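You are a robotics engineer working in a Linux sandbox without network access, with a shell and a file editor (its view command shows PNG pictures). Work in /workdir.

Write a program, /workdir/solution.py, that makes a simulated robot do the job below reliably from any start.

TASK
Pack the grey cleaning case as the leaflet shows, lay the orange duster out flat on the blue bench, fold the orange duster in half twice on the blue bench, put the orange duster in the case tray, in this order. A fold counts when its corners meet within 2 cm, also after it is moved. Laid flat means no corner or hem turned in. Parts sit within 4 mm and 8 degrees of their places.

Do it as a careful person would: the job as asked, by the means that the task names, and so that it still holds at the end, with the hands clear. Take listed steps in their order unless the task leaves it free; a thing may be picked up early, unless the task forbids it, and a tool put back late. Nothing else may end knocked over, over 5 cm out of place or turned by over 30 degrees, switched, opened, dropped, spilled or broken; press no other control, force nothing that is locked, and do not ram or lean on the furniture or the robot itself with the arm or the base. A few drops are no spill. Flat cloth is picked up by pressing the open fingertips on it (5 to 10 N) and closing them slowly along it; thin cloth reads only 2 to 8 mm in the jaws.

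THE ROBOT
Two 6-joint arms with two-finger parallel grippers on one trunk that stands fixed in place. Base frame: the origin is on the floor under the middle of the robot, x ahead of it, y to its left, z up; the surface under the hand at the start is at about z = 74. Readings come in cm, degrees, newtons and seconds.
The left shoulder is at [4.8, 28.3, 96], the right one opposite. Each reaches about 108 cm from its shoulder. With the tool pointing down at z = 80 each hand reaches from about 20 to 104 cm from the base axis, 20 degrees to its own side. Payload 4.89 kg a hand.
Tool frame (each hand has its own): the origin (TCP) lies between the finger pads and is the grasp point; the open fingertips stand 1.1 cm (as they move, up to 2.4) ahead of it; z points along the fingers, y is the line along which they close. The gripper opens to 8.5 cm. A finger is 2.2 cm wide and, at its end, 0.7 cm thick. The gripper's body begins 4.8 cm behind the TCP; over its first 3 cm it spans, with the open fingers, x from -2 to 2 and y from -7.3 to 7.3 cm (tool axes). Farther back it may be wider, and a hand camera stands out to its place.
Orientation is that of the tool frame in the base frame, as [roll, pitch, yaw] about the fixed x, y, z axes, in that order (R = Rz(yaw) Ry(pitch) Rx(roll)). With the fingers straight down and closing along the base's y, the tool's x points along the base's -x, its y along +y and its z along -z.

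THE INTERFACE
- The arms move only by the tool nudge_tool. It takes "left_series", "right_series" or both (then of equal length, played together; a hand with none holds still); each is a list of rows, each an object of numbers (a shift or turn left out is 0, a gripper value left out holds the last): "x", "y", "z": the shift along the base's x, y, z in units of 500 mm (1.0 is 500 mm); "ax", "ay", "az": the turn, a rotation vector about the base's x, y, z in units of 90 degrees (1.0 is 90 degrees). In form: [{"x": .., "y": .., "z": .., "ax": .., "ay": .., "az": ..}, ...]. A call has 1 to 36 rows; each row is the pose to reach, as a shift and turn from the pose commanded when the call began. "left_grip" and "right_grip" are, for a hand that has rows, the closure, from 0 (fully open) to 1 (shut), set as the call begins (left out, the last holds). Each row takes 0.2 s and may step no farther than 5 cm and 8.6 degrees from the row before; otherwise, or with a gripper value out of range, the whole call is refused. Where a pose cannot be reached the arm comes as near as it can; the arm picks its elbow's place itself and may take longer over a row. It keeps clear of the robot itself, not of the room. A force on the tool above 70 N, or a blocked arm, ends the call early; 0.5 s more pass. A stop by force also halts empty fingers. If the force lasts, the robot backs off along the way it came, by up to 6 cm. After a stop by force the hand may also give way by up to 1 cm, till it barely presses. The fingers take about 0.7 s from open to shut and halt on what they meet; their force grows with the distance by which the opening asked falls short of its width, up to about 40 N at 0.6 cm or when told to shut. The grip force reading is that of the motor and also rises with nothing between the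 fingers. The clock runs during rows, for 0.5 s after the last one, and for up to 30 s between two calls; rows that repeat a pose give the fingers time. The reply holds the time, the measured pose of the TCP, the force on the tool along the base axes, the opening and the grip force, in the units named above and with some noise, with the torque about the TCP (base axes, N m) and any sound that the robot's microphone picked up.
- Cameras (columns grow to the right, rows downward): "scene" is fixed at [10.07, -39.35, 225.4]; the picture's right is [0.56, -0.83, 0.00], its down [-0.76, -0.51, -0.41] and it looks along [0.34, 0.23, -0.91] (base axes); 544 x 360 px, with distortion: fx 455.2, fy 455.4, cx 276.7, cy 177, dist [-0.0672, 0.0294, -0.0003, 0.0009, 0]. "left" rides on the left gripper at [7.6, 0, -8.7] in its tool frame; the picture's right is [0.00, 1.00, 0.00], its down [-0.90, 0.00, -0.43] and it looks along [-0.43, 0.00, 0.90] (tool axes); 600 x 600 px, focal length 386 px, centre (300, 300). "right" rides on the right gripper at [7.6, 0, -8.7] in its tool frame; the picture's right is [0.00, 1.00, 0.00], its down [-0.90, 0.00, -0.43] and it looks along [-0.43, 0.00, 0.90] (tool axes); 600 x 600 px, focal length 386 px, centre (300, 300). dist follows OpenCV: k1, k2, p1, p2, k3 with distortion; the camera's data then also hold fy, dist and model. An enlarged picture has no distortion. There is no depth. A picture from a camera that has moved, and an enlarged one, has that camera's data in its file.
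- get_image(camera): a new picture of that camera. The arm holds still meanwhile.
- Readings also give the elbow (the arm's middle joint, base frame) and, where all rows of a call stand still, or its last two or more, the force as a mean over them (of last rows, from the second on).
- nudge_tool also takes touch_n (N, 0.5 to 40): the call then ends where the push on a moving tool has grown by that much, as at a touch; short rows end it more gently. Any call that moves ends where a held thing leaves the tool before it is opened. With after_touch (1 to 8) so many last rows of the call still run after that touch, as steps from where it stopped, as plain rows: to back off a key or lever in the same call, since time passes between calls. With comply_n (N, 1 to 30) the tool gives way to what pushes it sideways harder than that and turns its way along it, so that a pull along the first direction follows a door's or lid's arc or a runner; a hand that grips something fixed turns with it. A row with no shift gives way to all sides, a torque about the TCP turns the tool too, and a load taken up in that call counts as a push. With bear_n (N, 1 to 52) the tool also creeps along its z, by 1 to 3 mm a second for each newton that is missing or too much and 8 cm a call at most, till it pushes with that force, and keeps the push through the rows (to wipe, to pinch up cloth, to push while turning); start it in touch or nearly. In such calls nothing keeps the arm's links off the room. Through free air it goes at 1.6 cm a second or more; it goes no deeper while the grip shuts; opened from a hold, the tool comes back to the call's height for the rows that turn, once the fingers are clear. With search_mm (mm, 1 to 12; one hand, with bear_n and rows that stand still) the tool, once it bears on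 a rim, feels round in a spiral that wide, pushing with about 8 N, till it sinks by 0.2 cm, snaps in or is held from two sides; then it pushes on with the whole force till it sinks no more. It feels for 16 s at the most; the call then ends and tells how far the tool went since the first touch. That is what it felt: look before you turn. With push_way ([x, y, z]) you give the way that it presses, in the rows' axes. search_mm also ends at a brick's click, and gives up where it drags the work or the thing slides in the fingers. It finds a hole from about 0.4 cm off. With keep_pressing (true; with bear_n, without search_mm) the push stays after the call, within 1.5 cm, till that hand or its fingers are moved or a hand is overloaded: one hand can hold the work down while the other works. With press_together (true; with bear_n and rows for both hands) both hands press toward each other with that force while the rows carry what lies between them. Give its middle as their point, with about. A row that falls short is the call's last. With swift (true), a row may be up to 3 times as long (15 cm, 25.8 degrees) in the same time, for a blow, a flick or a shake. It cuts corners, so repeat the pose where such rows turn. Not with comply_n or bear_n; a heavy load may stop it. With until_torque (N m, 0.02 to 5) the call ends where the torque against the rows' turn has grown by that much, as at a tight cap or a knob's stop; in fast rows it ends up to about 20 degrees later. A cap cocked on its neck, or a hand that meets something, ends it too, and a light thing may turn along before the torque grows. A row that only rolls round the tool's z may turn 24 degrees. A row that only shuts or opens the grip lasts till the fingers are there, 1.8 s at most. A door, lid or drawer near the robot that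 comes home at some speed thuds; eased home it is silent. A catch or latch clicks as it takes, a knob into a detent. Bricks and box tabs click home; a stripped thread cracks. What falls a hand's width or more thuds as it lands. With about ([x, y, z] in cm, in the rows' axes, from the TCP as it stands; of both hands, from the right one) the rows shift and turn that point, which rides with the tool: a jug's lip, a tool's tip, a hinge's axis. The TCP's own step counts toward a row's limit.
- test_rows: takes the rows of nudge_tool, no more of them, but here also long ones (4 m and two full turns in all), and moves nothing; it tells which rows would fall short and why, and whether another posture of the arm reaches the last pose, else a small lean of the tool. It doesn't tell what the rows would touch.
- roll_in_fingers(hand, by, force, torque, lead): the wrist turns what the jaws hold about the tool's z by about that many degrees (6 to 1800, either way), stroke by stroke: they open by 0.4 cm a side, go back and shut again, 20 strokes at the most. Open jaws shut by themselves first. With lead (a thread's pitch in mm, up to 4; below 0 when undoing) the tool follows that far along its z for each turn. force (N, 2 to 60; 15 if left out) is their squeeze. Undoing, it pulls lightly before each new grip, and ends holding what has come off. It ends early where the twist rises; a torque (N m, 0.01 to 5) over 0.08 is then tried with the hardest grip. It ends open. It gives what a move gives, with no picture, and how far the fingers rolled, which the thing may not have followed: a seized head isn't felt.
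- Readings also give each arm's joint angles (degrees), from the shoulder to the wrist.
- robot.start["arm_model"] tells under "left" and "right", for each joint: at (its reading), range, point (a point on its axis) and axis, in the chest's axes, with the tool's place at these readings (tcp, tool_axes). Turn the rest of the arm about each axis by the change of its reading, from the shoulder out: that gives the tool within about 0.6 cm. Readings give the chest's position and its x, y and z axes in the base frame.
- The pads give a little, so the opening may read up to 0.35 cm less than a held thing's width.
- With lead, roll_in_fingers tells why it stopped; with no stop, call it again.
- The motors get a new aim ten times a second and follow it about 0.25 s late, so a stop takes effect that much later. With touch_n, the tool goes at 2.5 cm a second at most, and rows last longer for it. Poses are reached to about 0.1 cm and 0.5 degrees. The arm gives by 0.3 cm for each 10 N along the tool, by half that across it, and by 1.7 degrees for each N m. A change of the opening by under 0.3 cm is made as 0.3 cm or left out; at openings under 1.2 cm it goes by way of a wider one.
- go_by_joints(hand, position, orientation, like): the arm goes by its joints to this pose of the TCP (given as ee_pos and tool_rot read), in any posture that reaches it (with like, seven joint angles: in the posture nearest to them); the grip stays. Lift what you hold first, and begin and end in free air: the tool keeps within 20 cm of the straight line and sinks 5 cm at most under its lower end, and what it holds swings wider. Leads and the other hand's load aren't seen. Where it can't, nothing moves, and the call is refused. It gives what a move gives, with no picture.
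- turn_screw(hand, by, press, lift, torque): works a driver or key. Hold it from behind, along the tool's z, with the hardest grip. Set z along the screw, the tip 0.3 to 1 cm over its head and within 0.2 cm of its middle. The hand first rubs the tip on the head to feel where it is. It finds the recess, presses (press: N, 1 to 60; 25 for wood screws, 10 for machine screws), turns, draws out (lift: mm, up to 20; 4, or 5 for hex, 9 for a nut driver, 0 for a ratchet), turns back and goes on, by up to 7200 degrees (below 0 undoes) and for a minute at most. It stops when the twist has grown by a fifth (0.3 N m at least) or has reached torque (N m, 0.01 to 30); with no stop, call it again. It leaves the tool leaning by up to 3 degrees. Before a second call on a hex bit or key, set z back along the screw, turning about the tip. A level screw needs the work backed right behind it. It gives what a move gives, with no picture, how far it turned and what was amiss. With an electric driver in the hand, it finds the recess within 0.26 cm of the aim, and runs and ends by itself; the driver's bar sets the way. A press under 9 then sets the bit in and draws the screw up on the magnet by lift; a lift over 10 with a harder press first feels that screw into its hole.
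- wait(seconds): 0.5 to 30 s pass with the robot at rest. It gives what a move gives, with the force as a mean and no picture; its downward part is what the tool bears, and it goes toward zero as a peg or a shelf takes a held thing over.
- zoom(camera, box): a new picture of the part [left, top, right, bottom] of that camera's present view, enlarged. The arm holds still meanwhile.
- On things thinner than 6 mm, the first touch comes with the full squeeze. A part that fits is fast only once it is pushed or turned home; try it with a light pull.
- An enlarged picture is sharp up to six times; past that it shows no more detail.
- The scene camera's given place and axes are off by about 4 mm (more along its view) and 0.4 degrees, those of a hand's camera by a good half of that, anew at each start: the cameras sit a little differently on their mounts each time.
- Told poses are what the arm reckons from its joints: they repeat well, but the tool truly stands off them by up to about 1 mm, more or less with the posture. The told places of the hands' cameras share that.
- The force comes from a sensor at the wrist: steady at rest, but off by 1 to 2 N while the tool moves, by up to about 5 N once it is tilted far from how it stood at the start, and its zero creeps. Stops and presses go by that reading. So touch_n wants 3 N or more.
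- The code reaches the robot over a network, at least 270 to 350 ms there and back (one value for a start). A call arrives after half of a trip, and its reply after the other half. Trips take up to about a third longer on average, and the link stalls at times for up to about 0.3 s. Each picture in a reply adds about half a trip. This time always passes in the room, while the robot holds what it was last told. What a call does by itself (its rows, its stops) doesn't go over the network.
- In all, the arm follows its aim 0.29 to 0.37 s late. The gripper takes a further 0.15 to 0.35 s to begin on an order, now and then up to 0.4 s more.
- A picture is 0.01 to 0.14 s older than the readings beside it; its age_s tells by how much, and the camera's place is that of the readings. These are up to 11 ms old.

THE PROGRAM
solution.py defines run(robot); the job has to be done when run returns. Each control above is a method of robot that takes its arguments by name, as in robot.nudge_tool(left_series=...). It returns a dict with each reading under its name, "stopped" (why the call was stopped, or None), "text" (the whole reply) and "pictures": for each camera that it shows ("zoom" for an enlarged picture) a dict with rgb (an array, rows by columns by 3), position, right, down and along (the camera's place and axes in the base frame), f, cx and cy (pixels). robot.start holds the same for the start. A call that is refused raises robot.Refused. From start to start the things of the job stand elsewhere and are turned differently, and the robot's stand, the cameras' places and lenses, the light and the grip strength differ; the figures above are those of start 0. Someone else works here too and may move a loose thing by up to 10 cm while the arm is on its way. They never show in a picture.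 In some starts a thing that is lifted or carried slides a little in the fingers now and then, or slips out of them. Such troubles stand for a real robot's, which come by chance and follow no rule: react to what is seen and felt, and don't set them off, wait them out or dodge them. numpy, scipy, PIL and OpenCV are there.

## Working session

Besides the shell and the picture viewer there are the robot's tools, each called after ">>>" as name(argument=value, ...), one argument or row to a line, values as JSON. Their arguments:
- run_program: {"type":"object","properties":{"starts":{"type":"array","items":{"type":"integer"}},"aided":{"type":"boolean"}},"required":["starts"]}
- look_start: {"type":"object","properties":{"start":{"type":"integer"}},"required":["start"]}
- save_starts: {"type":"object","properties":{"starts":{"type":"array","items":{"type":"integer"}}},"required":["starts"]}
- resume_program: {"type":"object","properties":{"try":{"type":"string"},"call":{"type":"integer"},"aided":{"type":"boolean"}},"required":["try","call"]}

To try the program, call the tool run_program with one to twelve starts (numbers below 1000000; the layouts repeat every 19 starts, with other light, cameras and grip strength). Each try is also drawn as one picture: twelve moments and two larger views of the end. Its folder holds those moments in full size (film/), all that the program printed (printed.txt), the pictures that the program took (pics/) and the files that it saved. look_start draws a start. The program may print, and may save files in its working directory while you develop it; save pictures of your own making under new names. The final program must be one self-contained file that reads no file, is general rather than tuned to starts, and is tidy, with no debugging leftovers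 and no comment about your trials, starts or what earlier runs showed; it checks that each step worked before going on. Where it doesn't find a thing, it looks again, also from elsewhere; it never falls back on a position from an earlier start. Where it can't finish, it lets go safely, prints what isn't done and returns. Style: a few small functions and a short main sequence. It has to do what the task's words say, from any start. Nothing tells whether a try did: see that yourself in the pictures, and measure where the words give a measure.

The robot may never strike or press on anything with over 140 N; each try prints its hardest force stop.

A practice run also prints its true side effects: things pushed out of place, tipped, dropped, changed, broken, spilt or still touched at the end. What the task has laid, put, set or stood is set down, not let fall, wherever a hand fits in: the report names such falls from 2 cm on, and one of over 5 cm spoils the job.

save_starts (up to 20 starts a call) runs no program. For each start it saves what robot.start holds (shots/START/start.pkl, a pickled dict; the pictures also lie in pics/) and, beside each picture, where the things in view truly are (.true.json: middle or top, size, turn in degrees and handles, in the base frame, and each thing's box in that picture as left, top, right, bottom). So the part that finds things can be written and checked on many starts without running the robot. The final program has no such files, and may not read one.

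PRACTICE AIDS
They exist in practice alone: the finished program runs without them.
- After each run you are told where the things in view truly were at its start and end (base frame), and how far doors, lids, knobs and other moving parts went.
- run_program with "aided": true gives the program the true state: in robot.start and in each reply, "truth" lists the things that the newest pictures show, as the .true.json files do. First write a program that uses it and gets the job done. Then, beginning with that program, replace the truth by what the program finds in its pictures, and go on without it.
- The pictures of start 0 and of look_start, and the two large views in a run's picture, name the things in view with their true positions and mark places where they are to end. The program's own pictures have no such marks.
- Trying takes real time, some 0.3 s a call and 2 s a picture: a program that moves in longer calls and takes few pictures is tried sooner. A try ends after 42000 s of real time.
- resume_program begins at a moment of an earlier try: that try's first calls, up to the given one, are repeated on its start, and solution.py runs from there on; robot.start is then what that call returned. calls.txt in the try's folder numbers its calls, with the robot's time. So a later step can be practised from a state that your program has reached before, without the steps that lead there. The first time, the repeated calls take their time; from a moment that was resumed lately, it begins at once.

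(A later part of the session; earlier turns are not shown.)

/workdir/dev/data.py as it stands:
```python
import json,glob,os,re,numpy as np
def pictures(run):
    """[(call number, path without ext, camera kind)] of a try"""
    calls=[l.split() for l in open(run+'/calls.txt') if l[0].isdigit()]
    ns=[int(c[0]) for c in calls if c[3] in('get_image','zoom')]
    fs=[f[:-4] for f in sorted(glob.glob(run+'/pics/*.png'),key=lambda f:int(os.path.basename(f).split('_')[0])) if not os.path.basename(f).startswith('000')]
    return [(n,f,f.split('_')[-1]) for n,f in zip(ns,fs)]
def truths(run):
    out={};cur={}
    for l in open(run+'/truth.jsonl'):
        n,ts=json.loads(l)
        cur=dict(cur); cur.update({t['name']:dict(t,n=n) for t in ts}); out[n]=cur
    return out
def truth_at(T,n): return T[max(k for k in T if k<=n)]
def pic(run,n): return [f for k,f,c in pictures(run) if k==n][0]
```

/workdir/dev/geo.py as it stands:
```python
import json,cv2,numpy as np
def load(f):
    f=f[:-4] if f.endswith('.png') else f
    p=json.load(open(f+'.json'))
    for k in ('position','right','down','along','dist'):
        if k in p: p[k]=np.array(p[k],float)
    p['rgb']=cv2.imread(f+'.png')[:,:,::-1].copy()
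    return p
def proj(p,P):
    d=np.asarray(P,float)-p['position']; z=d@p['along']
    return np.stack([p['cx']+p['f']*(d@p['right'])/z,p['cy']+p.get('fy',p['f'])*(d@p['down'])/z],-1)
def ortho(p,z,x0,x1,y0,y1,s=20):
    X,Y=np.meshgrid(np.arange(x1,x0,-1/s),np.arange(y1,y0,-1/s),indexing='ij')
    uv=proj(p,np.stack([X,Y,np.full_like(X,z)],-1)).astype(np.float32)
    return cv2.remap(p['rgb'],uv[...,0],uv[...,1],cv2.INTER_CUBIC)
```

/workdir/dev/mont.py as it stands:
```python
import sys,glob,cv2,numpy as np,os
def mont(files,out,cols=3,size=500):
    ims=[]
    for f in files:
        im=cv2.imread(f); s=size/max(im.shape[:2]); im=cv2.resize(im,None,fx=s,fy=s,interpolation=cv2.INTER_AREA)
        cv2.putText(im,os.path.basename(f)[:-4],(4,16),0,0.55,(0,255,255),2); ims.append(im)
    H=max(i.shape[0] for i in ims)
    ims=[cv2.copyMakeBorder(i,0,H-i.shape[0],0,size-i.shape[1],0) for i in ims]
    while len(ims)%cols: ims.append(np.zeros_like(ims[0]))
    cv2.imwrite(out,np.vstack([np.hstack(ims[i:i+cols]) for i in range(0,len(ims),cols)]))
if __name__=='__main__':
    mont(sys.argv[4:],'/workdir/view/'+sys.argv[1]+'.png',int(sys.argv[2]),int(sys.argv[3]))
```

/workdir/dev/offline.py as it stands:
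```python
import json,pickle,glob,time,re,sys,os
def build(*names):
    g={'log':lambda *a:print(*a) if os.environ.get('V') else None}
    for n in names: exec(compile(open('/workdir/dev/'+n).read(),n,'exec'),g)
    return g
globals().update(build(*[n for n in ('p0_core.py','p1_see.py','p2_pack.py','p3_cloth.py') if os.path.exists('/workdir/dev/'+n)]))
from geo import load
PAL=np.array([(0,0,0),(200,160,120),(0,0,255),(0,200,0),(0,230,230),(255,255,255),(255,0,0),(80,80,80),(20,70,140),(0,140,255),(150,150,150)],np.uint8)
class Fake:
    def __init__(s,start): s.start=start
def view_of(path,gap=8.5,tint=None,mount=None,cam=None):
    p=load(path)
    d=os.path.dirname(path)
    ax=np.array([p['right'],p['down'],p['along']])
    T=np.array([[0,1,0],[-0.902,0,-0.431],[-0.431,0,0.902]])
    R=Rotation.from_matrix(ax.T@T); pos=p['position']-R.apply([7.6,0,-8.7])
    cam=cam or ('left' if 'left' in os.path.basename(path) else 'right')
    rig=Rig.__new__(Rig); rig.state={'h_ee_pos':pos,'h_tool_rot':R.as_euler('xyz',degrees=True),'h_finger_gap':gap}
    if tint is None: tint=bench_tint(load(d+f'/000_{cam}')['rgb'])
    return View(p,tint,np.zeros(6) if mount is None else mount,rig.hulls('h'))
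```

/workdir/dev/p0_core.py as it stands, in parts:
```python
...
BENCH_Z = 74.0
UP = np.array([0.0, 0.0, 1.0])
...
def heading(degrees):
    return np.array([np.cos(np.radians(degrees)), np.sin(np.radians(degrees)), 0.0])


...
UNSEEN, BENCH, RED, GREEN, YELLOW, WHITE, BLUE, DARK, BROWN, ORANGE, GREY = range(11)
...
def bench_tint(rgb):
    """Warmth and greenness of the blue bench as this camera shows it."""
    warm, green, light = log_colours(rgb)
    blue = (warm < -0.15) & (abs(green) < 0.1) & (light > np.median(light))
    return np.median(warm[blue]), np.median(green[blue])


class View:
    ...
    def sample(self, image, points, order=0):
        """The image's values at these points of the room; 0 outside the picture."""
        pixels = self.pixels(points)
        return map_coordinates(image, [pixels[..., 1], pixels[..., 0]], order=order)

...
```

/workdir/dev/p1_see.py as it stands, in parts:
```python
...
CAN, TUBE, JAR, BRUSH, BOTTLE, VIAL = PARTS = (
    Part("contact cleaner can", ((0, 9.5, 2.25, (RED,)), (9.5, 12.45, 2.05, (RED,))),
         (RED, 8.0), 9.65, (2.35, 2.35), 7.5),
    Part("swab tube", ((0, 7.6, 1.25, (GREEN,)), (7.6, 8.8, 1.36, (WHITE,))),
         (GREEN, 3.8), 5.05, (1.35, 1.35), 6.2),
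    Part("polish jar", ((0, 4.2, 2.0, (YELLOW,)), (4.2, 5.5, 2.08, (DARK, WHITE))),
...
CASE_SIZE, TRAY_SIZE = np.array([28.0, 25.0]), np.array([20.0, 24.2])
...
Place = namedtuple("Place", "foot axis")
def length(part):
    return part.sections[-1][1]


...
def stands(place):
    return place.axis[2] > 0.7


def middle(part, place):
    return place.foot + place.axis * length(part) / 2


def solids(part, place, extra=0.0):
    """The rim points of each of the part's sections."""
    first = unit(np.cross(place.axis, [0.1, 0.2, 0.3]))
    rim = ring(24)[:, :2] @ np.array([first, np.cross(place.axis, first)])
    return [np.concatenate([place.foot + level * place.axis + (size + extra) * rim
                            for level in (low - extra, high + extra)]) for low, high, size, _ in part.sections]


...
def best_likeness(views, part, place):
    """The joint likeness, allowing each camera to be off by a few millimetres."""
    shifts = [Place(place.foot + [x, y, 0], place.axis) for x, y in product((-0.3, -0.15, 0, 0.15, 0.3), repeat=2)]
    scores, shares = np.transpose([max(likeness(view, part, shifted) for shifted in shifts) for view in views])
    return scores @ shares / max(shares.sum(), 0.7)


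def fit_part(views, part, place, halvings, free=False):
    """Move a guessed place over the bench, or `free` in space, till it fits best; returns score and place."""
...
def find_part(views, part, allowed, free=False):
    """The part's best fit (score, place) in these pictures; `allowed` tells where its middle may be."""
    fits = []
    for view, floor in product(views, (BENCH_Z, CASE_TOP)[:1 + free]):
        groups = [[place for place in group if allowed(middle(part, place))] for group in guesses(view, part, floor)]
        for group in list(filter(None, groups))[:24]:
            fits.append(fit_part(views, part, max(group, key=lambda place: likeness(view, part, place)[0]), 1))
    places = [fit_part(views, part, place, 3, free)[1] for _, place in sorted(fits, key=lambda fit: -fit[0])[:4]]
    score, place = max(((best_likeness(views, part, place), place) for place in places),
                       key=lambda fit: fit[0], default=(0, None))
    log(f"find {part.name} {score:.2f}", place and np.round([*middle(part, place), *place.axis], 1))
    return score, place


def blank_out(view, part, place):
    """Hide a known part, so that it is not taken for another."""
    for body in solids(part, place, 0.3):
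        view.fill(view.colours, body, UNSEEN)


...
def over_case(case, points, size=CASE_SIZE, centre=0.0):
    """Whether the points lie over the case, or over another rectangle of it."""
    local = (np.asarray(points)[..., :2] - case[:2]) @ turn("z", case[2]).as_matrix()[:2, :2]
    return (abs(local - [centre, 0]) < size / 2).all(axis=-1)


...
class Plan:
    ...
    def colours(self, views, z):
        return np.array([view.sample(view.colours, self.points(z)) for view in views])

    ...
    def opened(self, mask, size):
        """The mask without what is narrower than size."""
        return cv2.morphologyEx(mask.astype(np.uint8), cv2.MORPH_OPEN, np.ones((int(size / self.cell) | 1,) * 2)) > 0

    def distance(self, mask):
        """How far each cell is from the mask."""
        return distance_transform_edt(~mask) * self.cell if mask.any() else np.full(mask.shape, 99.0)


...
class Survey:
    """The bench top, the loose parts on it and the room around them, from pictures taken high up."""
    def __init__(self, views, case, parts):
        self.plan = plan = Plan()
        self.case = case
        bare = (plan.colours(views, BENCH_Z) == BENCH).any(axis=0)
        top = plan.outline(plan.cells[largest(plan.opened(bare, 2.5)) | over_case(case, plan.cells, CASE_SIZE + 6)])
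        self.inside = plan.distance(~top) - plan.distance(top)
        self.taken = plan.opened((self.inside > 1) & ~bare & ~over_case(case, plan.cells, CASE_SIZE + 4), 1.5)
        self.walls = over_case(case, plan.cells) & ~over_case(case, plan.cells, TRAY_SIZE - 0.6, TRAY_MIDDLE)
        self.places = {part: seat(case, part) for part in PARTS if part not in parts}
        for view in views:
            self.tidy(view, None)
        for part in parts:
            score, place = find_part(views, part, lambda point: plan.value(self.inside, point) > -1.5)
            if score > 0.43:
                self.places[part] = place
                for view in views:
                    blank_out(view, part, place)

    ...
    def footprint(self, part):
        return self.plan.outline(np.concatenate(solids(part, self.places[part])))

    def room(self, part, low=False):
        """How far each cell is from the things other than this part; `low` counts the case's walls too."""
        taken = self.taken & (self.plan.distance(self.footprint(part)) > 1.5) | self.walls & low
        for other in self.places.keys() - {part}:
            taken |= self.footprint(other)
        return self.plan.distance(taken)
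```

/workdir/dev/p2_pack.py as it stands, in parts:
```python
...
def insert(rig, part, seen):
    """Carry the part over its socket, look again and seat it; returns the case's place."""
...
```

View /workdir/view/a.png

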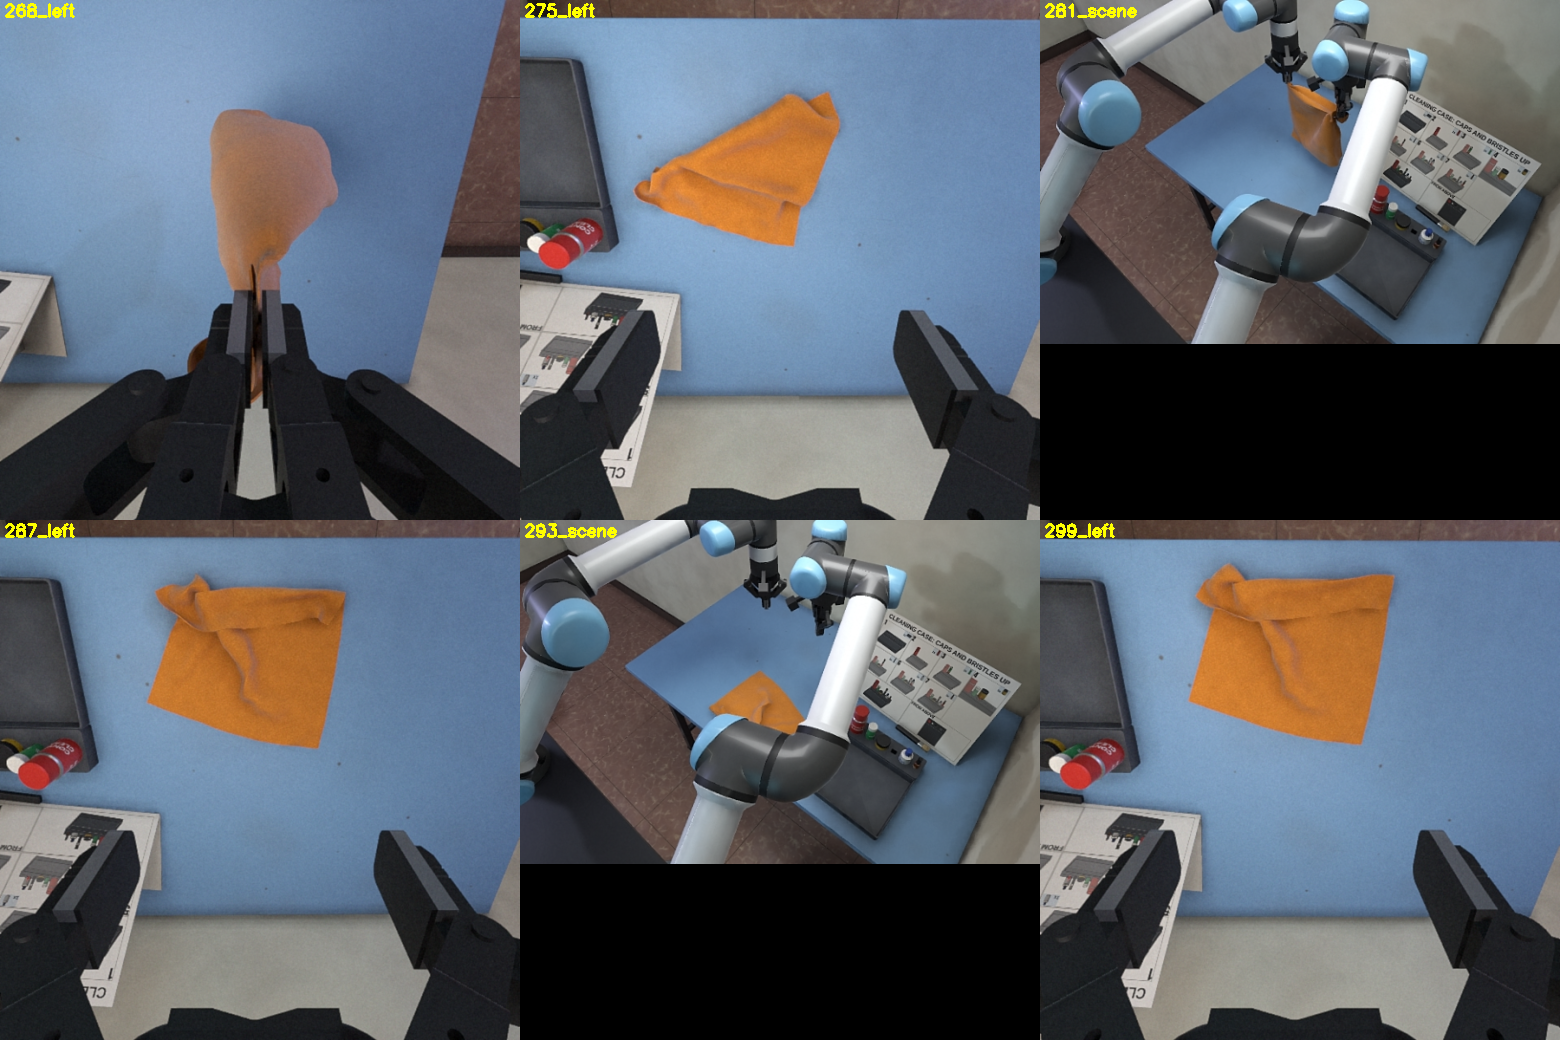

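```bash
cd /workdir; for s in 0 3 4 8 9 11; do echo "== $s"; grep -E "^\[" runs/006_start$s/log.txt | grep -E "STOP|FAILED|lowered|searched|in hand|case \[" | sed -E 's/ r[0-9]+\]/]/; s/stopped in //; s/the held thing left the tool.*/LEFT/' | cut -c1-110 | awk '{printf "%s | ", $0} END {print ""}' | cut -c1-1800; done; grep -h "case \[" runs/005_start*/log.txt | grep -v find | head -30 | cut -c1-90
```

```text
== 0
[2s #2] find case [  0.98  53.6  -43.8    0.  ] | [25s #14] find case [  0.96  53.6  -44.2    0.  ] | [57s #27] find case [  0.97  53.6  -44.2    0.  ] | [74s #33] STOP row 9 (right hand): LEFT | [74s #33] FAILED: the contact cleaner can did not get where it was carried 8.47 0.0 | [79s #37] find case [  0.96  53.6  -44.2    0.  ] | [84s #40] find case [  0.99  53.6  -44.2    0.  ] | 
== 3
[2s #2] find case [  0.99  58.4  -34.2    0.  ] | [25s #14] find case [  0.94  58.8  -34.6   -2.  ] | [57s #27] find case [  0.93  58.8  -34.6   -2.  ] | [78s #34] in hand 0.58 -> 0.63 [0.38 0.79] true [-0.06  0.02  0.24] 0 | [78s #34] case [ 58.3  -34.06  -0.3 ] 0.2 [58.3, -34.0, 75.8] | [83s #36] lowered [ 0.01 -0.05  0.33] [0.2, -0.3, 1.2] | [94s #43] find case [  0.86  58.8  -34.6   -2.  ] | [113s #50] in hand 0.58 -> 0.60 [ 0.12 -0.31] true [-0.08  0.03 -0.05] 1 | [113s #50] case [ 58.32 -34.03  -0.43] 0.22 [58.3, -34.0, 75.8] | [118s #52] lowered [0.02 0.05 0.03] [0.6, -0.3, -0.1] | [129s #59] find case [  0.82  58.8  -34.6   -2.  ] | [149s #66] in hand 0.41 -> 0.48 [-0.19  0.7 ] true [-0.09 -0.    0.01] 0 | [149s #66] case [ 58.31 -34.06  -0.21] 0.21 [58.3, -34.0, 75.8] | [154s #68] lowered [-0.07  0.05  0.06] [0.5, 0.2, -0.1] | [165s #75] find case [  0.82  58.8  -34.6   -2.  ] | [207s #90] in hand 0.24 -> 0.45 [0.53 1.75] true [-0.02  0.02 -0.83] 0 | [207s #90] case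 [ 58.37 -34.04  -0.3 ] 0.26 [58.3, -34.0, 75.8] | [212s #92] lowered [0.03 0.04 0.44] [0.1, 0.3, 1.2] | [221s #98] find case [  0.82  58.8  -34.6   -2.  ] | [252s #111] find case [  0.8  58.8 -34.6  -2. ] | [271s #118] in hand 0.22 -> 0.33 [0.  1.4] true [-0.08 -0.01  0.05] 0 | [271s #118] case [ 58.39 -34.03  -0.3 ] 0.07 [58.3, -34.0, 75.8] | [276s #120] lowered [ 0.05 -0.04  3.27] [0.3, 0.6, 1.0] | [293s #121] searched [-0.51  0.09  3.25] | [293s #121] FAILED: the spirit bottle did not go into its socket 8.52 3.27 | [309s #129] find case [  0.81  58.8  -34.6   -2.  ] | [328s #136] in hand 0.20 -> 0.32 [0.  1.4] true [-0.04  0.    0.02] 1 | [328s #136] case [ 58.09 -33.64  -0.3 ] 0.05 [58.3, -34.0, 75.8] | [332s #138] lowered [-0.   -0.02  3.28] [0.1, 0.2, 1.5] | [350s #139] searched [-0.59  0.1   
== 4
[3s #2] find case [  0.77  53.2  -29.     2.  ] | [25s #14] find case [  0.76  52.8  -29.    -2.  ] | [58s #27] find case [  0.77  52.8  -29.    -2.  ] | [77s #34] in hand 0.55 -> 0.69 [0.5  0.61] true [-0.01  0.1  -0.03] 0 | [77s #34] case [ 53.19 -29.    -0.18] 0.2 [53.3, -29.0, 75.8] | [82s #36] lowered [0.05 0.03 2.44] [0.5, 0.4, 0.3] | [99s #37] searched [ 0.31 -0.48  2.33] | [99s #37] FAILED: the contact cleaner can did not go into its socket 8.51 4.39 | [103s #38] STOP row 15 (right hand): LEFT | [108s #42] find case [  0.8  52.8 -29.    0. ] | [142s #55] find case [  0.83  52.8  -29.     0.  ] | [188s #70] in hand 0.36 -> 0.40 [0.5  0.52] true [ 0.01 -0.06  0.13] 179 | [188s #70] case [ 52.92 -28.79   0.65] 0.2 [53.0, -28.8, 75.8] | [194s #72] lowered [-0.04  0.02  0.12] [0.6, 0.0, 1.5] | [204s #79] find case [  0.76  52.8  -29.     0.  ] | [223s #86] in hand 0.57 -> 0.57 [ 0.   -0.09] true [ 0.05 -0.14  0.03] 0 | [223s #86] case [ 52.93 -28.73   0.66] 0.24 [53.0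, -28.8, 75.8] | [229s #88] lowered [ 0.03 -0.01  0.03] [0.7, 0.3, 1.1] | [239s #95] find case [  0.73  52.8  -29.     0.  ] | [254s #100] FAILED: the right hand missed the polish jar 8.51 0.0 | [260s #104] find case [  0.71  52.8  -29.     0.  ] | [280s #111] in hand 0.60 -> 0.60 [0. 0.] true [0.05 0.05 0.02] 0 | [280s #111] case [ 52.93 -28.76   0.8 ] 0.22 [53.0, -28.8, 75.8] | [285s #113] lowered [0.02 0.02 0.07] [0.4, 0.2, 1.6] | [295s #120] find case [  0.72  52.8  -29.     0.  ] | [337s #135] in hand 0.19 -> 0.42 [0.5  1.62] true [-0.07  0.03 -0.46] 0 | [337s #135] case [ 52.96 -28.72   0.62] 0.26 [53.0, -28.8, 75.8] | [342s #137] lowered [0.06 0.06 1.03] [0.6, 0.3, 1.6] | [350s #143] find case [  0.7  52.8 -29.    0. ] | [373s #150] in hand 0.22 -> 0.34 [-0.09  1.84] true [-0.04  0.02  0.45] 0 | [
== 8
[2s #2] find case [  0.9  68.8 -39.    0. ] | [24s #14] find case [  0.96  68.8  -39.     0.  ] | [55s #27] find case [  0.95  68.8  -39.     0.  ] | [75s #34] in hand 0.58 -> 0.69 [0.62 0.61] true [ 0.04 -0.01 -0.06] 1 | [75s #34] case [ 68.3  -38.96  -0.14] 0.2 [68.3, -39.0, 75.8] | [80s #36] lowered [ 0.09 -0.1   2.4 ] [0.6, -0.1, 1.1] | [93s #37] STOP row 3 (right hand): it sank and bears again, or is held from two sides | [93s #37] searched [-0.2  -0.38 -0.68] | [103s #44] find case [  0.88  68.4  -39.     0.  ] | [122s #51] in hand 0.57 -> 0.61 [ 0.06 -0.52] true [0.04 0.1  0.01] 0 | [122s #51] case [ 68.18 -38.76   0.26] 0.22 [68.2, -38.9, 75.8] | [127s #53] lowered [ 0.05 -0.03  0.04] [0.4, 0.4, 1.7] | [137s #60] find case [  0.84  68.4  -39.     0.  ] | [167s #73] find case [  0.84  68.4  -39.     0.  ] | [185s #80] in hand 0.51 -> 0.55 [-0.25  0.48] true [ 0.1   0.02 -0.02] 0 | [185s #80] case [ 68.19 -38.76   0.32] 0.22 [68.2, -38.9, 75.8] | [191s #82] lowered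 [ 0.01 -0.05  0.04] [0.6, 0.9, 1.7] | [201s #89] find case [  0.83  68.4  -39.     0.  ] | [242s #104] in hand 0.00 -> 0.69 [0.5  2.32] true [-0.02  0.1  -0.46] 1 | [242s #104] case [ 68.19 -38.82   0.44] 0.26 [68.2, -38.9, 75.8] | [248s #106] lowered [0.03 0.02 0.31] [0.0, 0.3, 1.5] | [256s #112] find case [  0.83  68.4  -39.     0.  ] | [286s #125] find case [  0.82  68.4  -39.     0.  ] | [303s #131] STOP row 9 (right hand): LEFT | [303s #131] FAILED: the spirit bottle did not get where it was carried 8.51 0.0 | [308s #135] find case [  0.83  68.4  -39.     0.  ] | [328s #142] in hand 0.17 -> 0.33 [-0.09  1.71] true [0.07 0.06 0.02] 0 | [328s #142] case [ 69.73 -37.57   0.44] 0.04 [68.2, -38.9, 75.8] | [333s #144] lowered [ 0.   -0.01  2.97] [-0.6, 0.5, 0.9] | [350s #145] searched [0.06 0.54 2.94] | 
== 9
[3s #2] find case [  0.98  48.4  -39.     0.  ] | [25s #14] find case [  0.94  48.8  -39.     0.  ] | [59s #27] find case [  0.95  48.8  -39.     0.  ] | [79s #34] in hand 0.57 -> 0.73 [0.5  1.14] true [ 0.04 -0.05 -0.02] 0 | [79s #34] case [ 48.34 -38.99   0.1 ] 0.2 [48.3, -39.0, 75.8] | [84s #36] lowered [-0.02  0.07  1.89] [0.4, -0.2, 1.2] | [102s #37] searched [-0.09 -0.55  1.5 ] | [110s #43] find case [  0.86  48.4  -39.     0.  ] | [131s #50] in hand 0.61 -> 0.63 [ 0.06 -0.26] true [ 0.05  0.01 -0.02] 1 | [131s #50] case [ 48.27 -38.94   0.2 ] 0.23 [48.3, -39.0, 75.8] | [137s #52] lowered [0.07 0.04 0.05] [0.3, 0.1, 1.4] | [147s #59] find case [  0.83  48.4  -39.     0.  ] | [166s #66] in hand 0.62 -> 0.63 [-0.06  0.18] true [ 0.11  0.1  -0.06] 0 | [166s #66] case [ 48.27 -38.98   0.33] 0.21 [48.3, -39.0, 75.8] | [172s #68] lowered [0.07 0.01 0.03] [0.1, 0.2, 0.9] | [183s #75] find case [  0.82  48.4  -39.     0.  ] | [224s #90] in hand 0.49 -> 0.83 [0.5  1.79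] true [-0.02 -0.02  0.2 ] 0 | [224s #90] case [ 48.27 -38.93   0.28] 0.26 [48.3, -39.0, 75.8] | [229s #92] lowered [-0.04 -0.02  1.41] [-0.1, 0.1, 1.3] | [237s #98] find case [  0.81  48.4  -39.     0.  ] | [258s #105] in hand 0.23 -> 0.35 [-0.03  1.31] true [ 0.02  0.02 -0.01] 1 | [258s #105] case [ 48.96 -40.15   1.18] 0.02 [48.3, -39.0, 75.8] | [262s #107] lowered [0.03 0.01 3.37] [-0.4, 0.4, 1.3] | [279s #108] searched [-0.53  0.02  3.35] | [279s #108] FAILED: the spirit bottle did not go into its socket 8.51 3.27 | [295s #116] find case [  0.8  48.4 -39.    0. ] | [314s #123] in hand 0.25 -> 0.33 [-0.5  2.1] true [0.02 0.14 0.01] 0 | [314s #123] case [ 49.58 -37.48   0.28] 0.06 [48.3, -39.0, 75.8] | [318s #125] lowered [-0.02 -0.01  4.69] [-0.7, 0.3, 1.6] | [335s #126] searched [-0.6   0.06  4.64] | [33
== 11
[2s #2] find case [  0.9  63.6 -44.2   0. ] | [24s #14] find case [  0.97  63.6  -44.2    0.  ] | [56s #27] find case [  0.95  63.6  -44.2    0.  ] | [76s #34] in hand 0.59 -> 0.70 [0.56 0.66] true [ 0.02  0.07 -0.08] 1 | [76s #34] case [ 63.34 -44.01  -0.35] 0.2 [63.3, -44.0, 75.8] | [80s #36] lowered [-0.05 -0.04  2.37] [0.7, -0.7, 0.6] | [98s #37] searched [ 0.15 -0.9   2.1 ] | [98s #37] FAILED: the contact cleaner can did not go into its socket 8.47 4.49 | [114s #45] find case [  0.97  63.6  -44.2    0.  ] | [134s #52] in hand 0.57 -> 0.71 [0.62 0.57] true [-0.04 -0.02  0.02] 1 | [134s #52] case [ 63.37 -43.99  -0.48] 0.2 [63.3, -44.0, 75.8] | [139s #54] lowered [-0.   -0.02  2.48] [0.8, -0.8, 0.5] | [150s #55] STOP row 3 (right hand): it sank and bears again, or is held from two sides | [150s #55] searched [-0.29 -0.23 -0.57] | [160s #62] find case [  0.87  63.6  -44.2    0.  ] | [179s #69] in hand 0.59 -> 0.61 [ 0.12 -0.48] true [-0.07  0.05 -0.06] 0 | [179s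 #69] case [ 63.32 -43.83  -0.03] 0.21 [63.2, -43.8, 75.8] | [185s #71] lowered [-0.07  0.01  0.02] [1.8, -0.8, 1.4] | [195s #78] find case [  0.84  63.6  -44.2    0.  ] | [215s #85] in hand 0.63 -> 0.63 [0.   0.04] true [ 0.02  0.02 -0.  ] 0 | [215s #85] case [ 63.27 -43.86   0.22] 0.22 [63.2, -43.8, 75.8] | [221s #87] lowered [-0.02 -0.    0.05] [1.1, 0.7, 0.9] | [231s #94] find case [  0.82  63.6  -44.2    0.  ] | [244s #99] FAILED: the left hand missed the dusting brush 0.0 8.52 | [250s #103] find case [  0.82  63.6  -44.2    0.  ] | [267s #109] STOP row 9 (left hand): LEFT | [267s #109] FAILED: the dusting brush did not get where it was carried 0.0 8.52 | [272s #113] find case [  0.85  63.6  -44.2    0.  ] | [298s #124] STOP row 11 (left hand): LEFT | [298s #124] FAILED: the dusting brush did not get where
[46s #21 r57] case [ 53.4  -44.05  -0.2 ] 0.26
[84s #37 r99] case [ 53.42 -44.03  -0.21] 0.29
[44s #21 r49] case [ 53.43 -29.03  -0.27] 0.25
[79s #37 r89] case [ 53.45 -29.01  -0.24] 0.29
[114s #53 r131] case [ 53.49 -28.99  -0.26] 0.24
[193s #79 r227] case [ 53.35 -28.4   -1.96] 0.3
[227s #95 r263] case [ 53.4  -28.38  -1.98] 0.3
[95s #44 r106] case [ 6.336e+01 -2.893e+01 -6.000e-02] 0.26
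[130s #60 r146] case [ 63.4  -28.93  -0.09] 0.3
[167s #76 r185] case [ 63.41 -28.89  -0.09] 0.25
[67s #32 r80] case [ 63.38 -44.08  -0.37] 0.26
[102s #48 r122] case [ 63.4  -44.06  -0.37] 0.3
[45s #21 r51] case [ 5.331e+01 -2.912e+01 -4.000e-02] 0.26
[112s #49 r127] case [ 5.333e+01 -2.911e+01 -4.000e-02] 0.29
[146s #65 r160] case [ 53.34 -29.08  -0.06] 0.25
[221s #97 r242] case [ 53.33 -29.06  -0.08] 0.3
[286s #130 r308] case [ 53.33 -29.05  -0.11] 0.3
[46s #21 r50] case [ 58.32 -34.14  -0.26] 0.26
[82s #37 r90] case [ 58.33 -34.1   -0.27] 0.3
[192s #84 r210] case [ 58.34 -34.07  -0.28] 0.25
[274s #110 r314] case [ 58.03 -33.88  -1.71] 0.3
[77s #33 r84] case [ 63.37 -29.15  -0.21] 0.26
[114s #49 r125] case [ 63.38 -29.14  -0.2 ] 0.29
[173s #76 r194] case [ 63.42 -29.08  -0.2 ] 0.25
[238s #102 r262] case [ 63.49 -29.15  -0.25] 0.3
[274s #118 r298] case [ 63.51 -29.16  -0.27] 0.3
[76s #33 r84] case [ 68.35 -33.96  -0.08] 0.26
[138s #59 r152] case [ 68.37 -33.95  -0.09] 0.29
[207s #87 r224] case [ 68.36 -33.93  -0.09] 0.25
[310s #127 r334] case [ 6.835e+01 -3.395e+01 -6.000e-02] 0.3
```

View /workdir/runs/006_start0/film.png

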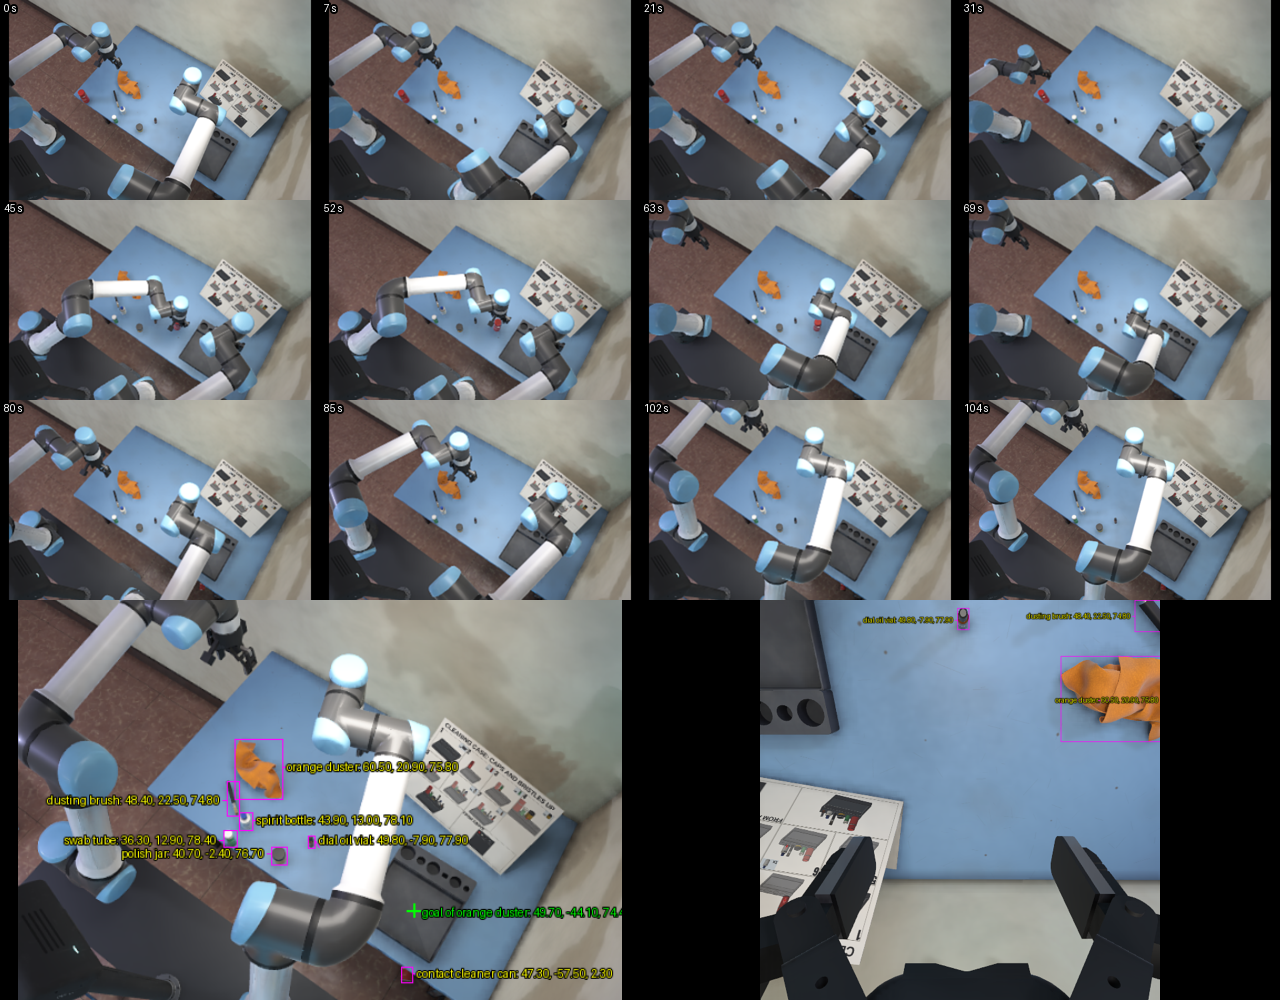

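```bash
cd /workdir; grep -A22 -E "^#33 " runs/006_start0/texts.txt | grep -E "right_ee|stop|sound|right_fin|clock" | cut -c1-400; grep -E "^(3[0-4]) " runs/006_start0/calls.txt | cut -c1-200; cat runs/006_start0/printed.txt | tail -5 | cut -c1-400
python3 - <<'E'
import glob,re
# every slip: call duration, row, where
for d in sorted(glob.glob('/workdir/runs/00[56]*')):
    txt=open(d+'/texts.txt').read().split('\n#')
    out=[]
    for t in txt:
        m=re.search(r'stopped in row (\d+) \((\w+) hand\): the held thing left',t)
        if m:
            p=re.search(m[2]+r'_ee_pos: (\[.*?\])',t)[1]
            out.append((t.split()[0],m[1],m[2][0],p))
    if out: print(d[-11:],out)
E
```

```text
#33 clock: 74.4
right_ee_pos: [55.46, -23.36, 94.64]
right_finger_gap: 0.0
stopped in row 9 (right hand): the held thing left the tool; the commanded pose is now the measured one
#34 clock: 76.2
30 66.0 s nudge_tool
31 69.3 s nudge_tool
32 71.8 s nudge_tool
33 74.4 s nudge_tool
34 76.2 s nudge_tool
not done: the contact cleaner can is not in sight
005_start10 [('19', '6', 'l', '[57.42, 44.67, 97.16]')]
005_start11 [('19', '5', 'r', '[53.76, 27.24, 97.1]'), ('49', '1', 'r', '[67.67, -39.03, 88.14]')]
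/005_start3 [('51', '5', 'r', '[59.69, -4.7, 85.3]'), ('62', '11', 'l', '[58.18, 3.63, 86.05]'), ('142', '8', 'r', '[61.17, -37.92, 85.58]')]
/005_start5 [('63', '5', 'r', '[49.95, 22.95, 90.95]')]
/005_start8 [('19', '9', 'r', '[65.32, 2.44, 91.51]'), ('49', '1', 'r', '[72.7, -33.88, 88.12]')]
/006_start0 [('33', '9', 'r', '[55.46, -23.36, 94.64]')]
006_start11 [('109', '9', 'l', '[63.14, -4.58, 86.89]'), ('124', '11', 'l', '[63.96, -19.51, 86.76]'), ('163', '4', 'l', '[64.11, -20.38, 87.1]')]
/006_start3 [('194', '6', 'r', '[59.27, -12.54, 90.99]'), ('214', '17', 'r', '[51.89, -6.87, 88.86]'), ('296', '14', 'r', '[59.87, -15.54, 94.76]'), ('314', '6', 'r', '[61.71, -16.11, 86.29]')]
/006_start4 [('38', '15', 'r', '[54.39, -5.04, 86.65]'), ('267', '7', 'r', '[56.17, -13.86, 86.31]')]
/006_start8 [('131', '9', 'r', '[71.42, -29.18, 86.37]')]
/006_start9 [('145', '6', 'r', '[51.48, -20.97, 86.33]'), ('155', '6', 'l', '[51.06, -13.56, 86.07]'), ('173', '15', 'r', '[58.39, -45.78, 86.29]')]
```

```bash
cd /workdir; grep -E "^\[" runs/006_start4/log.txt | grep -E "can" | cut -c1-150 | head -24; cat > /tmp/p.py <<'E'
import sys; sys.path.insert(0,'/workdir/dev')
from data import *
print(*[pic('/workdir/runs/'+sys.argv[1],int(n))+'.png' for n in sys.argv[2:]])
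E
grep -E "zoom|get_image" runs/006_start4/calls.txt | awk '$1<75 {printf "%s:%s ", $1, $4}'
```

```text
[25s #14 r26] find contact cleaner can 0.75 [41.2 49.3 80.2  0.   0.   1. ]
[32s #16 r33] close look contact cleaner can 0.80 [41.12 48.69 80.22  0.  ]
[58s #27 r59] find contact cleaner can 0.62 [54.2 -5.  80.2  0.   0.   1. ]
[65s #29 r66] close look contact cleaner can 0.98 [54.09 -4.98 80.22  0.  ]
[99s #37 r106] FAILED: the contact cleaner can did not go into its socket 8.51 4.39
[108s #42 r117] find contact cleaner can 0.73 [51.5  0.4 76.2 -0.5  0.9  0. ]
[115s #44 r123] close look contact cleaner can 0.71 [ 51.57   0.63  76.25 119.62]
[142s #55 r150] find contact cleaner can 0.55 [53.8 -5.  76.2  0.   1.   0. ]
[149s #57 r157] close look contact cleaner can 0.61 [53.81 -4.8  76.25 88.31]
2:get_image 4:zoom 6:zoom 8:zoom 10:zoom 13:get_image 14:get_image 16:zoom 26:get_image 27:get_image 29:zoom 34:get_image 41:get_image 42:get_image 44:zoom 54:get_image 55:get_image 57:zoom 70:get_image 
```

```bash
cd /workdir; python3 dev/mont.py a 3 450 $(python3 /tmp/p.py 006_start4 29 44 57 34 70) $(python3 /tmp/p.py 006_start6 210)
```

```text
Traceback (most recent call last):
  File "/tmp/p.py", line 3, in <module>
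    print(*[pic('/workdir/runs/'+sys.argv[1],int(n))+'.png' for n in sys.argv[2:]])
            ~~~^^^^^^^^^^^^^^^^^^^^^^^^^^^^^^^^^^^^^
  File "/workdir/dev/data.py", line 15, in pic
    def pic(run,n): return [f for k,f,c in pictures(run) if k==n][0]
                           ~~~~~~~~~~~~~~~~~~~~~~~~~~~~~~~~~~~~~~^^^
IndexError: list index out of range
```

View /workdir/view/a.png

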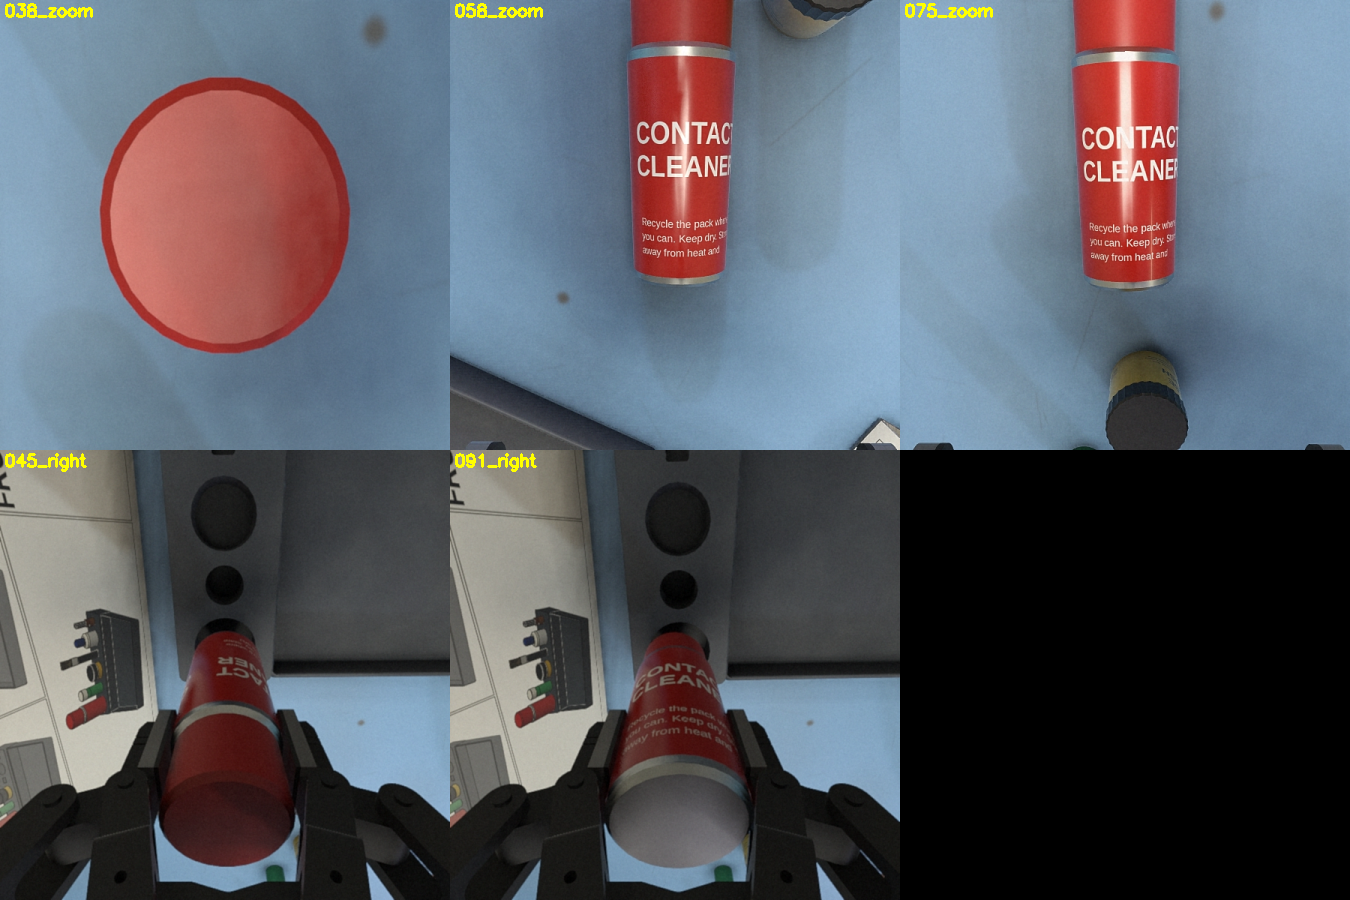

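```bash
cd /workdir; cat > /tmp/t6.py <<'E'
import sys; sys.path.insert(0,'/workdir/dev')
from offline import *; from data import *
run='/workdir/runs/006_start4'
v=view_of(pic(run,57),tint=bench_tint(load(run+'/pics/000_left')['rgb']))
t=truth_at(truths(run),57)['contact cleaner can']; print(t)
c=np.array(t['centre']); ax=heading(88.3+180)
for s in np.arange(-6.8,6.5,0.2):
    pts=[c+ax*s+np.cross(UP,ax)*2.25*np.sin(a)+UP*2.25*np.cos(a) for a in np.linspace(-1.1,1.1,11)]
    print(round(s+6.225,1),''.join('.bRGYWBDrOg'[k] for k in v.sample(v.colours,np.array(pts))),end=' | ')
E
python3 /tmp/t6.py
```

```text
{'name': 'contact cleaner can', 'centre': [53.9, -4.8, 76.3], 'size': [4.5, 4.5, 12.5], 'yaw': 0.0, 'tilt': 90, 'foot_top_z': [73.5, 79.0], 'n': 57}
-0.6 bbbbbbbbbbb | -0.4 bbbbbbbbbbb | -0.2 bbbbbbbbbbb | 0.0 bbbDbbbbbbb | 0.2 DWWWWWWDbbb | 0.4 RrWWDWWWWbb | 0.6 RRRRRRRRRRb | 0.8 RRRRRRRRRRb | 1.0 RRRRRRRRRRD | 1.2 RRRRRRRRRRD | 1.4 RRRRRRRRRRD | 1.6 RRRWRWWWWRD | 1.8 RRRRRRRRRRD | 2.0 RRRRRRRRRRD | 2.2 RWRRWRWRWRD | 2.4 RRRRRRRRRRD | 2.6 RRRRRRRRRRD | 2.8 WRRWRWWRWRD | 3.0 RRRRRWRRRRD | 3.2 RRRRRRRRRRr | 3.4 RRRRRWRRRRR | 3.6 RRRRRWRRRRD | 3.8 RRRRRWRRRRR | 4.0 RRRRRWRRRRR | 4.2 RRRRRWRRRRR | 4.4 RRRRRWRRRRR | 4.6 RRRRRWRRRRR | 4.8 RRRRRWRRWRR | 5.0 RRRWWWRWRRR | 5.2 WRWRWWRRRWR | 5.4 RRWRWWRRRRR | 5.6 WRRRRWRRRRR | 5.8 RRRRRWRRRRR | 6.0 RRRRRWRRRRR | 6.2 WWRRRWWWWWR | 6.4 RRWRRWWRRWR | 6.6 RRWRRWWRRWR | 6.8 WRWWWWRWWRR | 7.0 RRRRRWRRRRR | 7.2 RRRRRWRRRRR | 7.4 RRRRRWRRRRR | 7.6 RRRRRWRRRRR | 7.8 RRRRRWRRRRR | 8.0 RRRRRWRRRRR | 8.2 RRRRRWRRRRR | 8.4 RRRRRWRRRRR | 8.6 RRRRRWRRRRR | 8.8 RRRRRWRRRRR | 9.0 RRRRRWRRRRR | 9.2 RbWWWWWWWWb | 9.4 bGWWWWWWWbb | 9.6 WDRRRRRRRRW | 9.8 RRRRRRRRRRW | 10.0 RRRRRRRRRRW | 10.2 WRRRRRRRRRW | 10.4 RRRRRRRRRRW | 10.6 WRRRRRRRRRW | 10.8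 WRRRRRRRRRW | 11.0 WRRRRRRRRRW | 11.2 W.........W | 11.4 ........... | 11.6 ........... | 11.8 ........... | 12.0 ........... | 12.2 ........... | 12.4 ........... | 12.6 ........... | 
```

```bash
cd /workdir; cat /tmp/t4.py; python3 - <<'E'
import re
p='/workdir/dev/p1_see.py'; s=open(p).read()
s=s.replace('''((0, 9.5, 2.25, (RED,)), (9.5, 12.45, 2.05, (RED,))),''','''((0, 9.1, 2.25, (RED,)), (9.1, 9.55, 2.2, (WHITE,)), (9.55, 12.45, 2.05, (RED,))),''')
s=s.replace('''def solids(part, place, extra=0.0):''','''def either_way(part, place):
    """The place, and for a lying part also the same place end for end."""
    return [place] if stands(place) else [place, Place(place.foot + place.axis * length(part), -place.axis)]


def solids(part, place, extra=0.0):''')
s=s.replace('''    places = [fit_part(views, part, place, 3, free)[1] for _, place in sorted(fits, key=lambda fit: -fit[0])[:4]]
''','''    places = [fit_part(views, part, place, 3, free)[1]
              for _, rough in sorted(fits, key=lambda fit: -fit[0])[:3] for place in either_way(part, rough)]
''')
s=s.replace('''        self.taken = plan.opened((self.inside > 1) & ~bare & ~over_case(case, plan.cells, CASE_SIZE + 4), 1.5)
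''','')
s=s.replace('''                    blank_out(view, part, place)

    def tidy''','''                    blank_out(view, part, place)
        covered = ~bare & (plan.colours(views, BENCH_Z) != UNSEEN).any(axis=0)
        self.taken = plan.opened(covered & (self.inside > 1) & ~over_case(case, plan.cells, CASE_SIZE + 4), 1.5)

    def tidy''')
s=s.replace('''        taken = self.taken & (self.plan.distance(self.footprint(part)) > 1.5) | self.walls & low
''','''        taken = self.taken | self.walls & low
''')
open(p,'w').write(s)
E
cat > /tmp/t7.py <<'E'
import sys; sys.path.insert(0,'/workdir/dev')
from offline import *; from data import *
def V(run,n):
    f=pic(run,n); return view_of(f)
run='/workdir/runs/006_start4'
T=truths(run)
for ns in ((13,14),(26,27),(41,42),(54,55)):
    vs=[V(run,n) for n in ns]
    case=np.array([53.1,-28.9,0])
    S=Survey(vs,case,PARTS)
    pl=S.places.get(CAN)
    vs=[V(run,n) for n in ns]
    print(ns,pl and (np.round(middle(CAN,pl),1),np.round(pl.axis,2),[round(best_likeness(vs,CAN,p),2) for p in either_way(CAN,pl)]))
E
python3 /tmp/t7.py
```

```text
import sys; sys.path.insert(0,'/workdir/dev')
import offline
from offline import *; from data import *
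G=Survey.__init__.__globals__
for i in map(int,sys.argv[2:]):
    run=f'/workdir/runs/{sys.argv[1]}_start{i}'; T=truths(run); P=pictures(run)
    pairs=[(a,b) for a,b in zip(P,P[1:]) if a[2]=='left' and b[2]=='right' and b[0]==a[0]+1]
    pairs=[(a,b) for a,b in pairs if abs(load(a[1])['position'][2]-124.7)<1 and abs(load(b[1])['position'][2]-124.7)<1]
    if not pairs: print(i,find_case(view_of(P[0][1]))); continue
    done=set()
    for a,b in pairs:
        t=truth_at(T,b[0]); c=t['grey cleaning case']; case=np.array([*c['centre'][:2],c['yaw']+90])
        parts=[p for p in PARTS if norm(np.array(t[p.name]['centre'])-middle(p,seat(case,p)))>1]
        key=(len(parts),tuple(np.round(load(a[1])['position']/4)))
        if key in done or len(done)>5: continue
        done.add(key)
        L=[]; G['log']=lambda *x:L.append(x)
        t0=time.time(); vs=[view_of(a[1]),view_of(b[1])]; cs=find_case(vs[1]); L.clear()
        s=Survey(vs,case,parts)
        out=[]
        for p,l in zip(parts,L):
            sc=float(l[0].split()[-1]); e=norm((l[1][:3]-t[p.name]['centre'])[:2]) if l[1] is not None else -1
            ok=0<=e<1 and (l[1][5]>0.5)==(t[p.name]['tilt']<45)
            out.append(f"{p.name.split()[-1][:3]} {sc:.2f}"+('' if ok else f'!!{e:.0f}'))
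        print(i,b[0],' '.join(out),'| case',None if cs is None else np.round(cs-case,1),f'{time.time()-t0:.1f}s')
(13, 14) (array([41.2, 49.3, 80.2]), array([0., 0., 1.]), [np.float64(0.67)])
(26, 27) (array([54.2, -4.8, 80.2]), array([0., 0., 1.]), [np.float64(0.6)])
(41, 42) (array([51.5,  0.4, 76.2]), array([-0.5 ,  0.87,  0.  ]), [np.float64(0.72), np.float64(0.63)])
(54, 55) (array([53.8, -4.8, 76.2]), array([ 0.02, -1.  ,  0.  ]), [np.float64(0.54), np.float64(0.48)])
```

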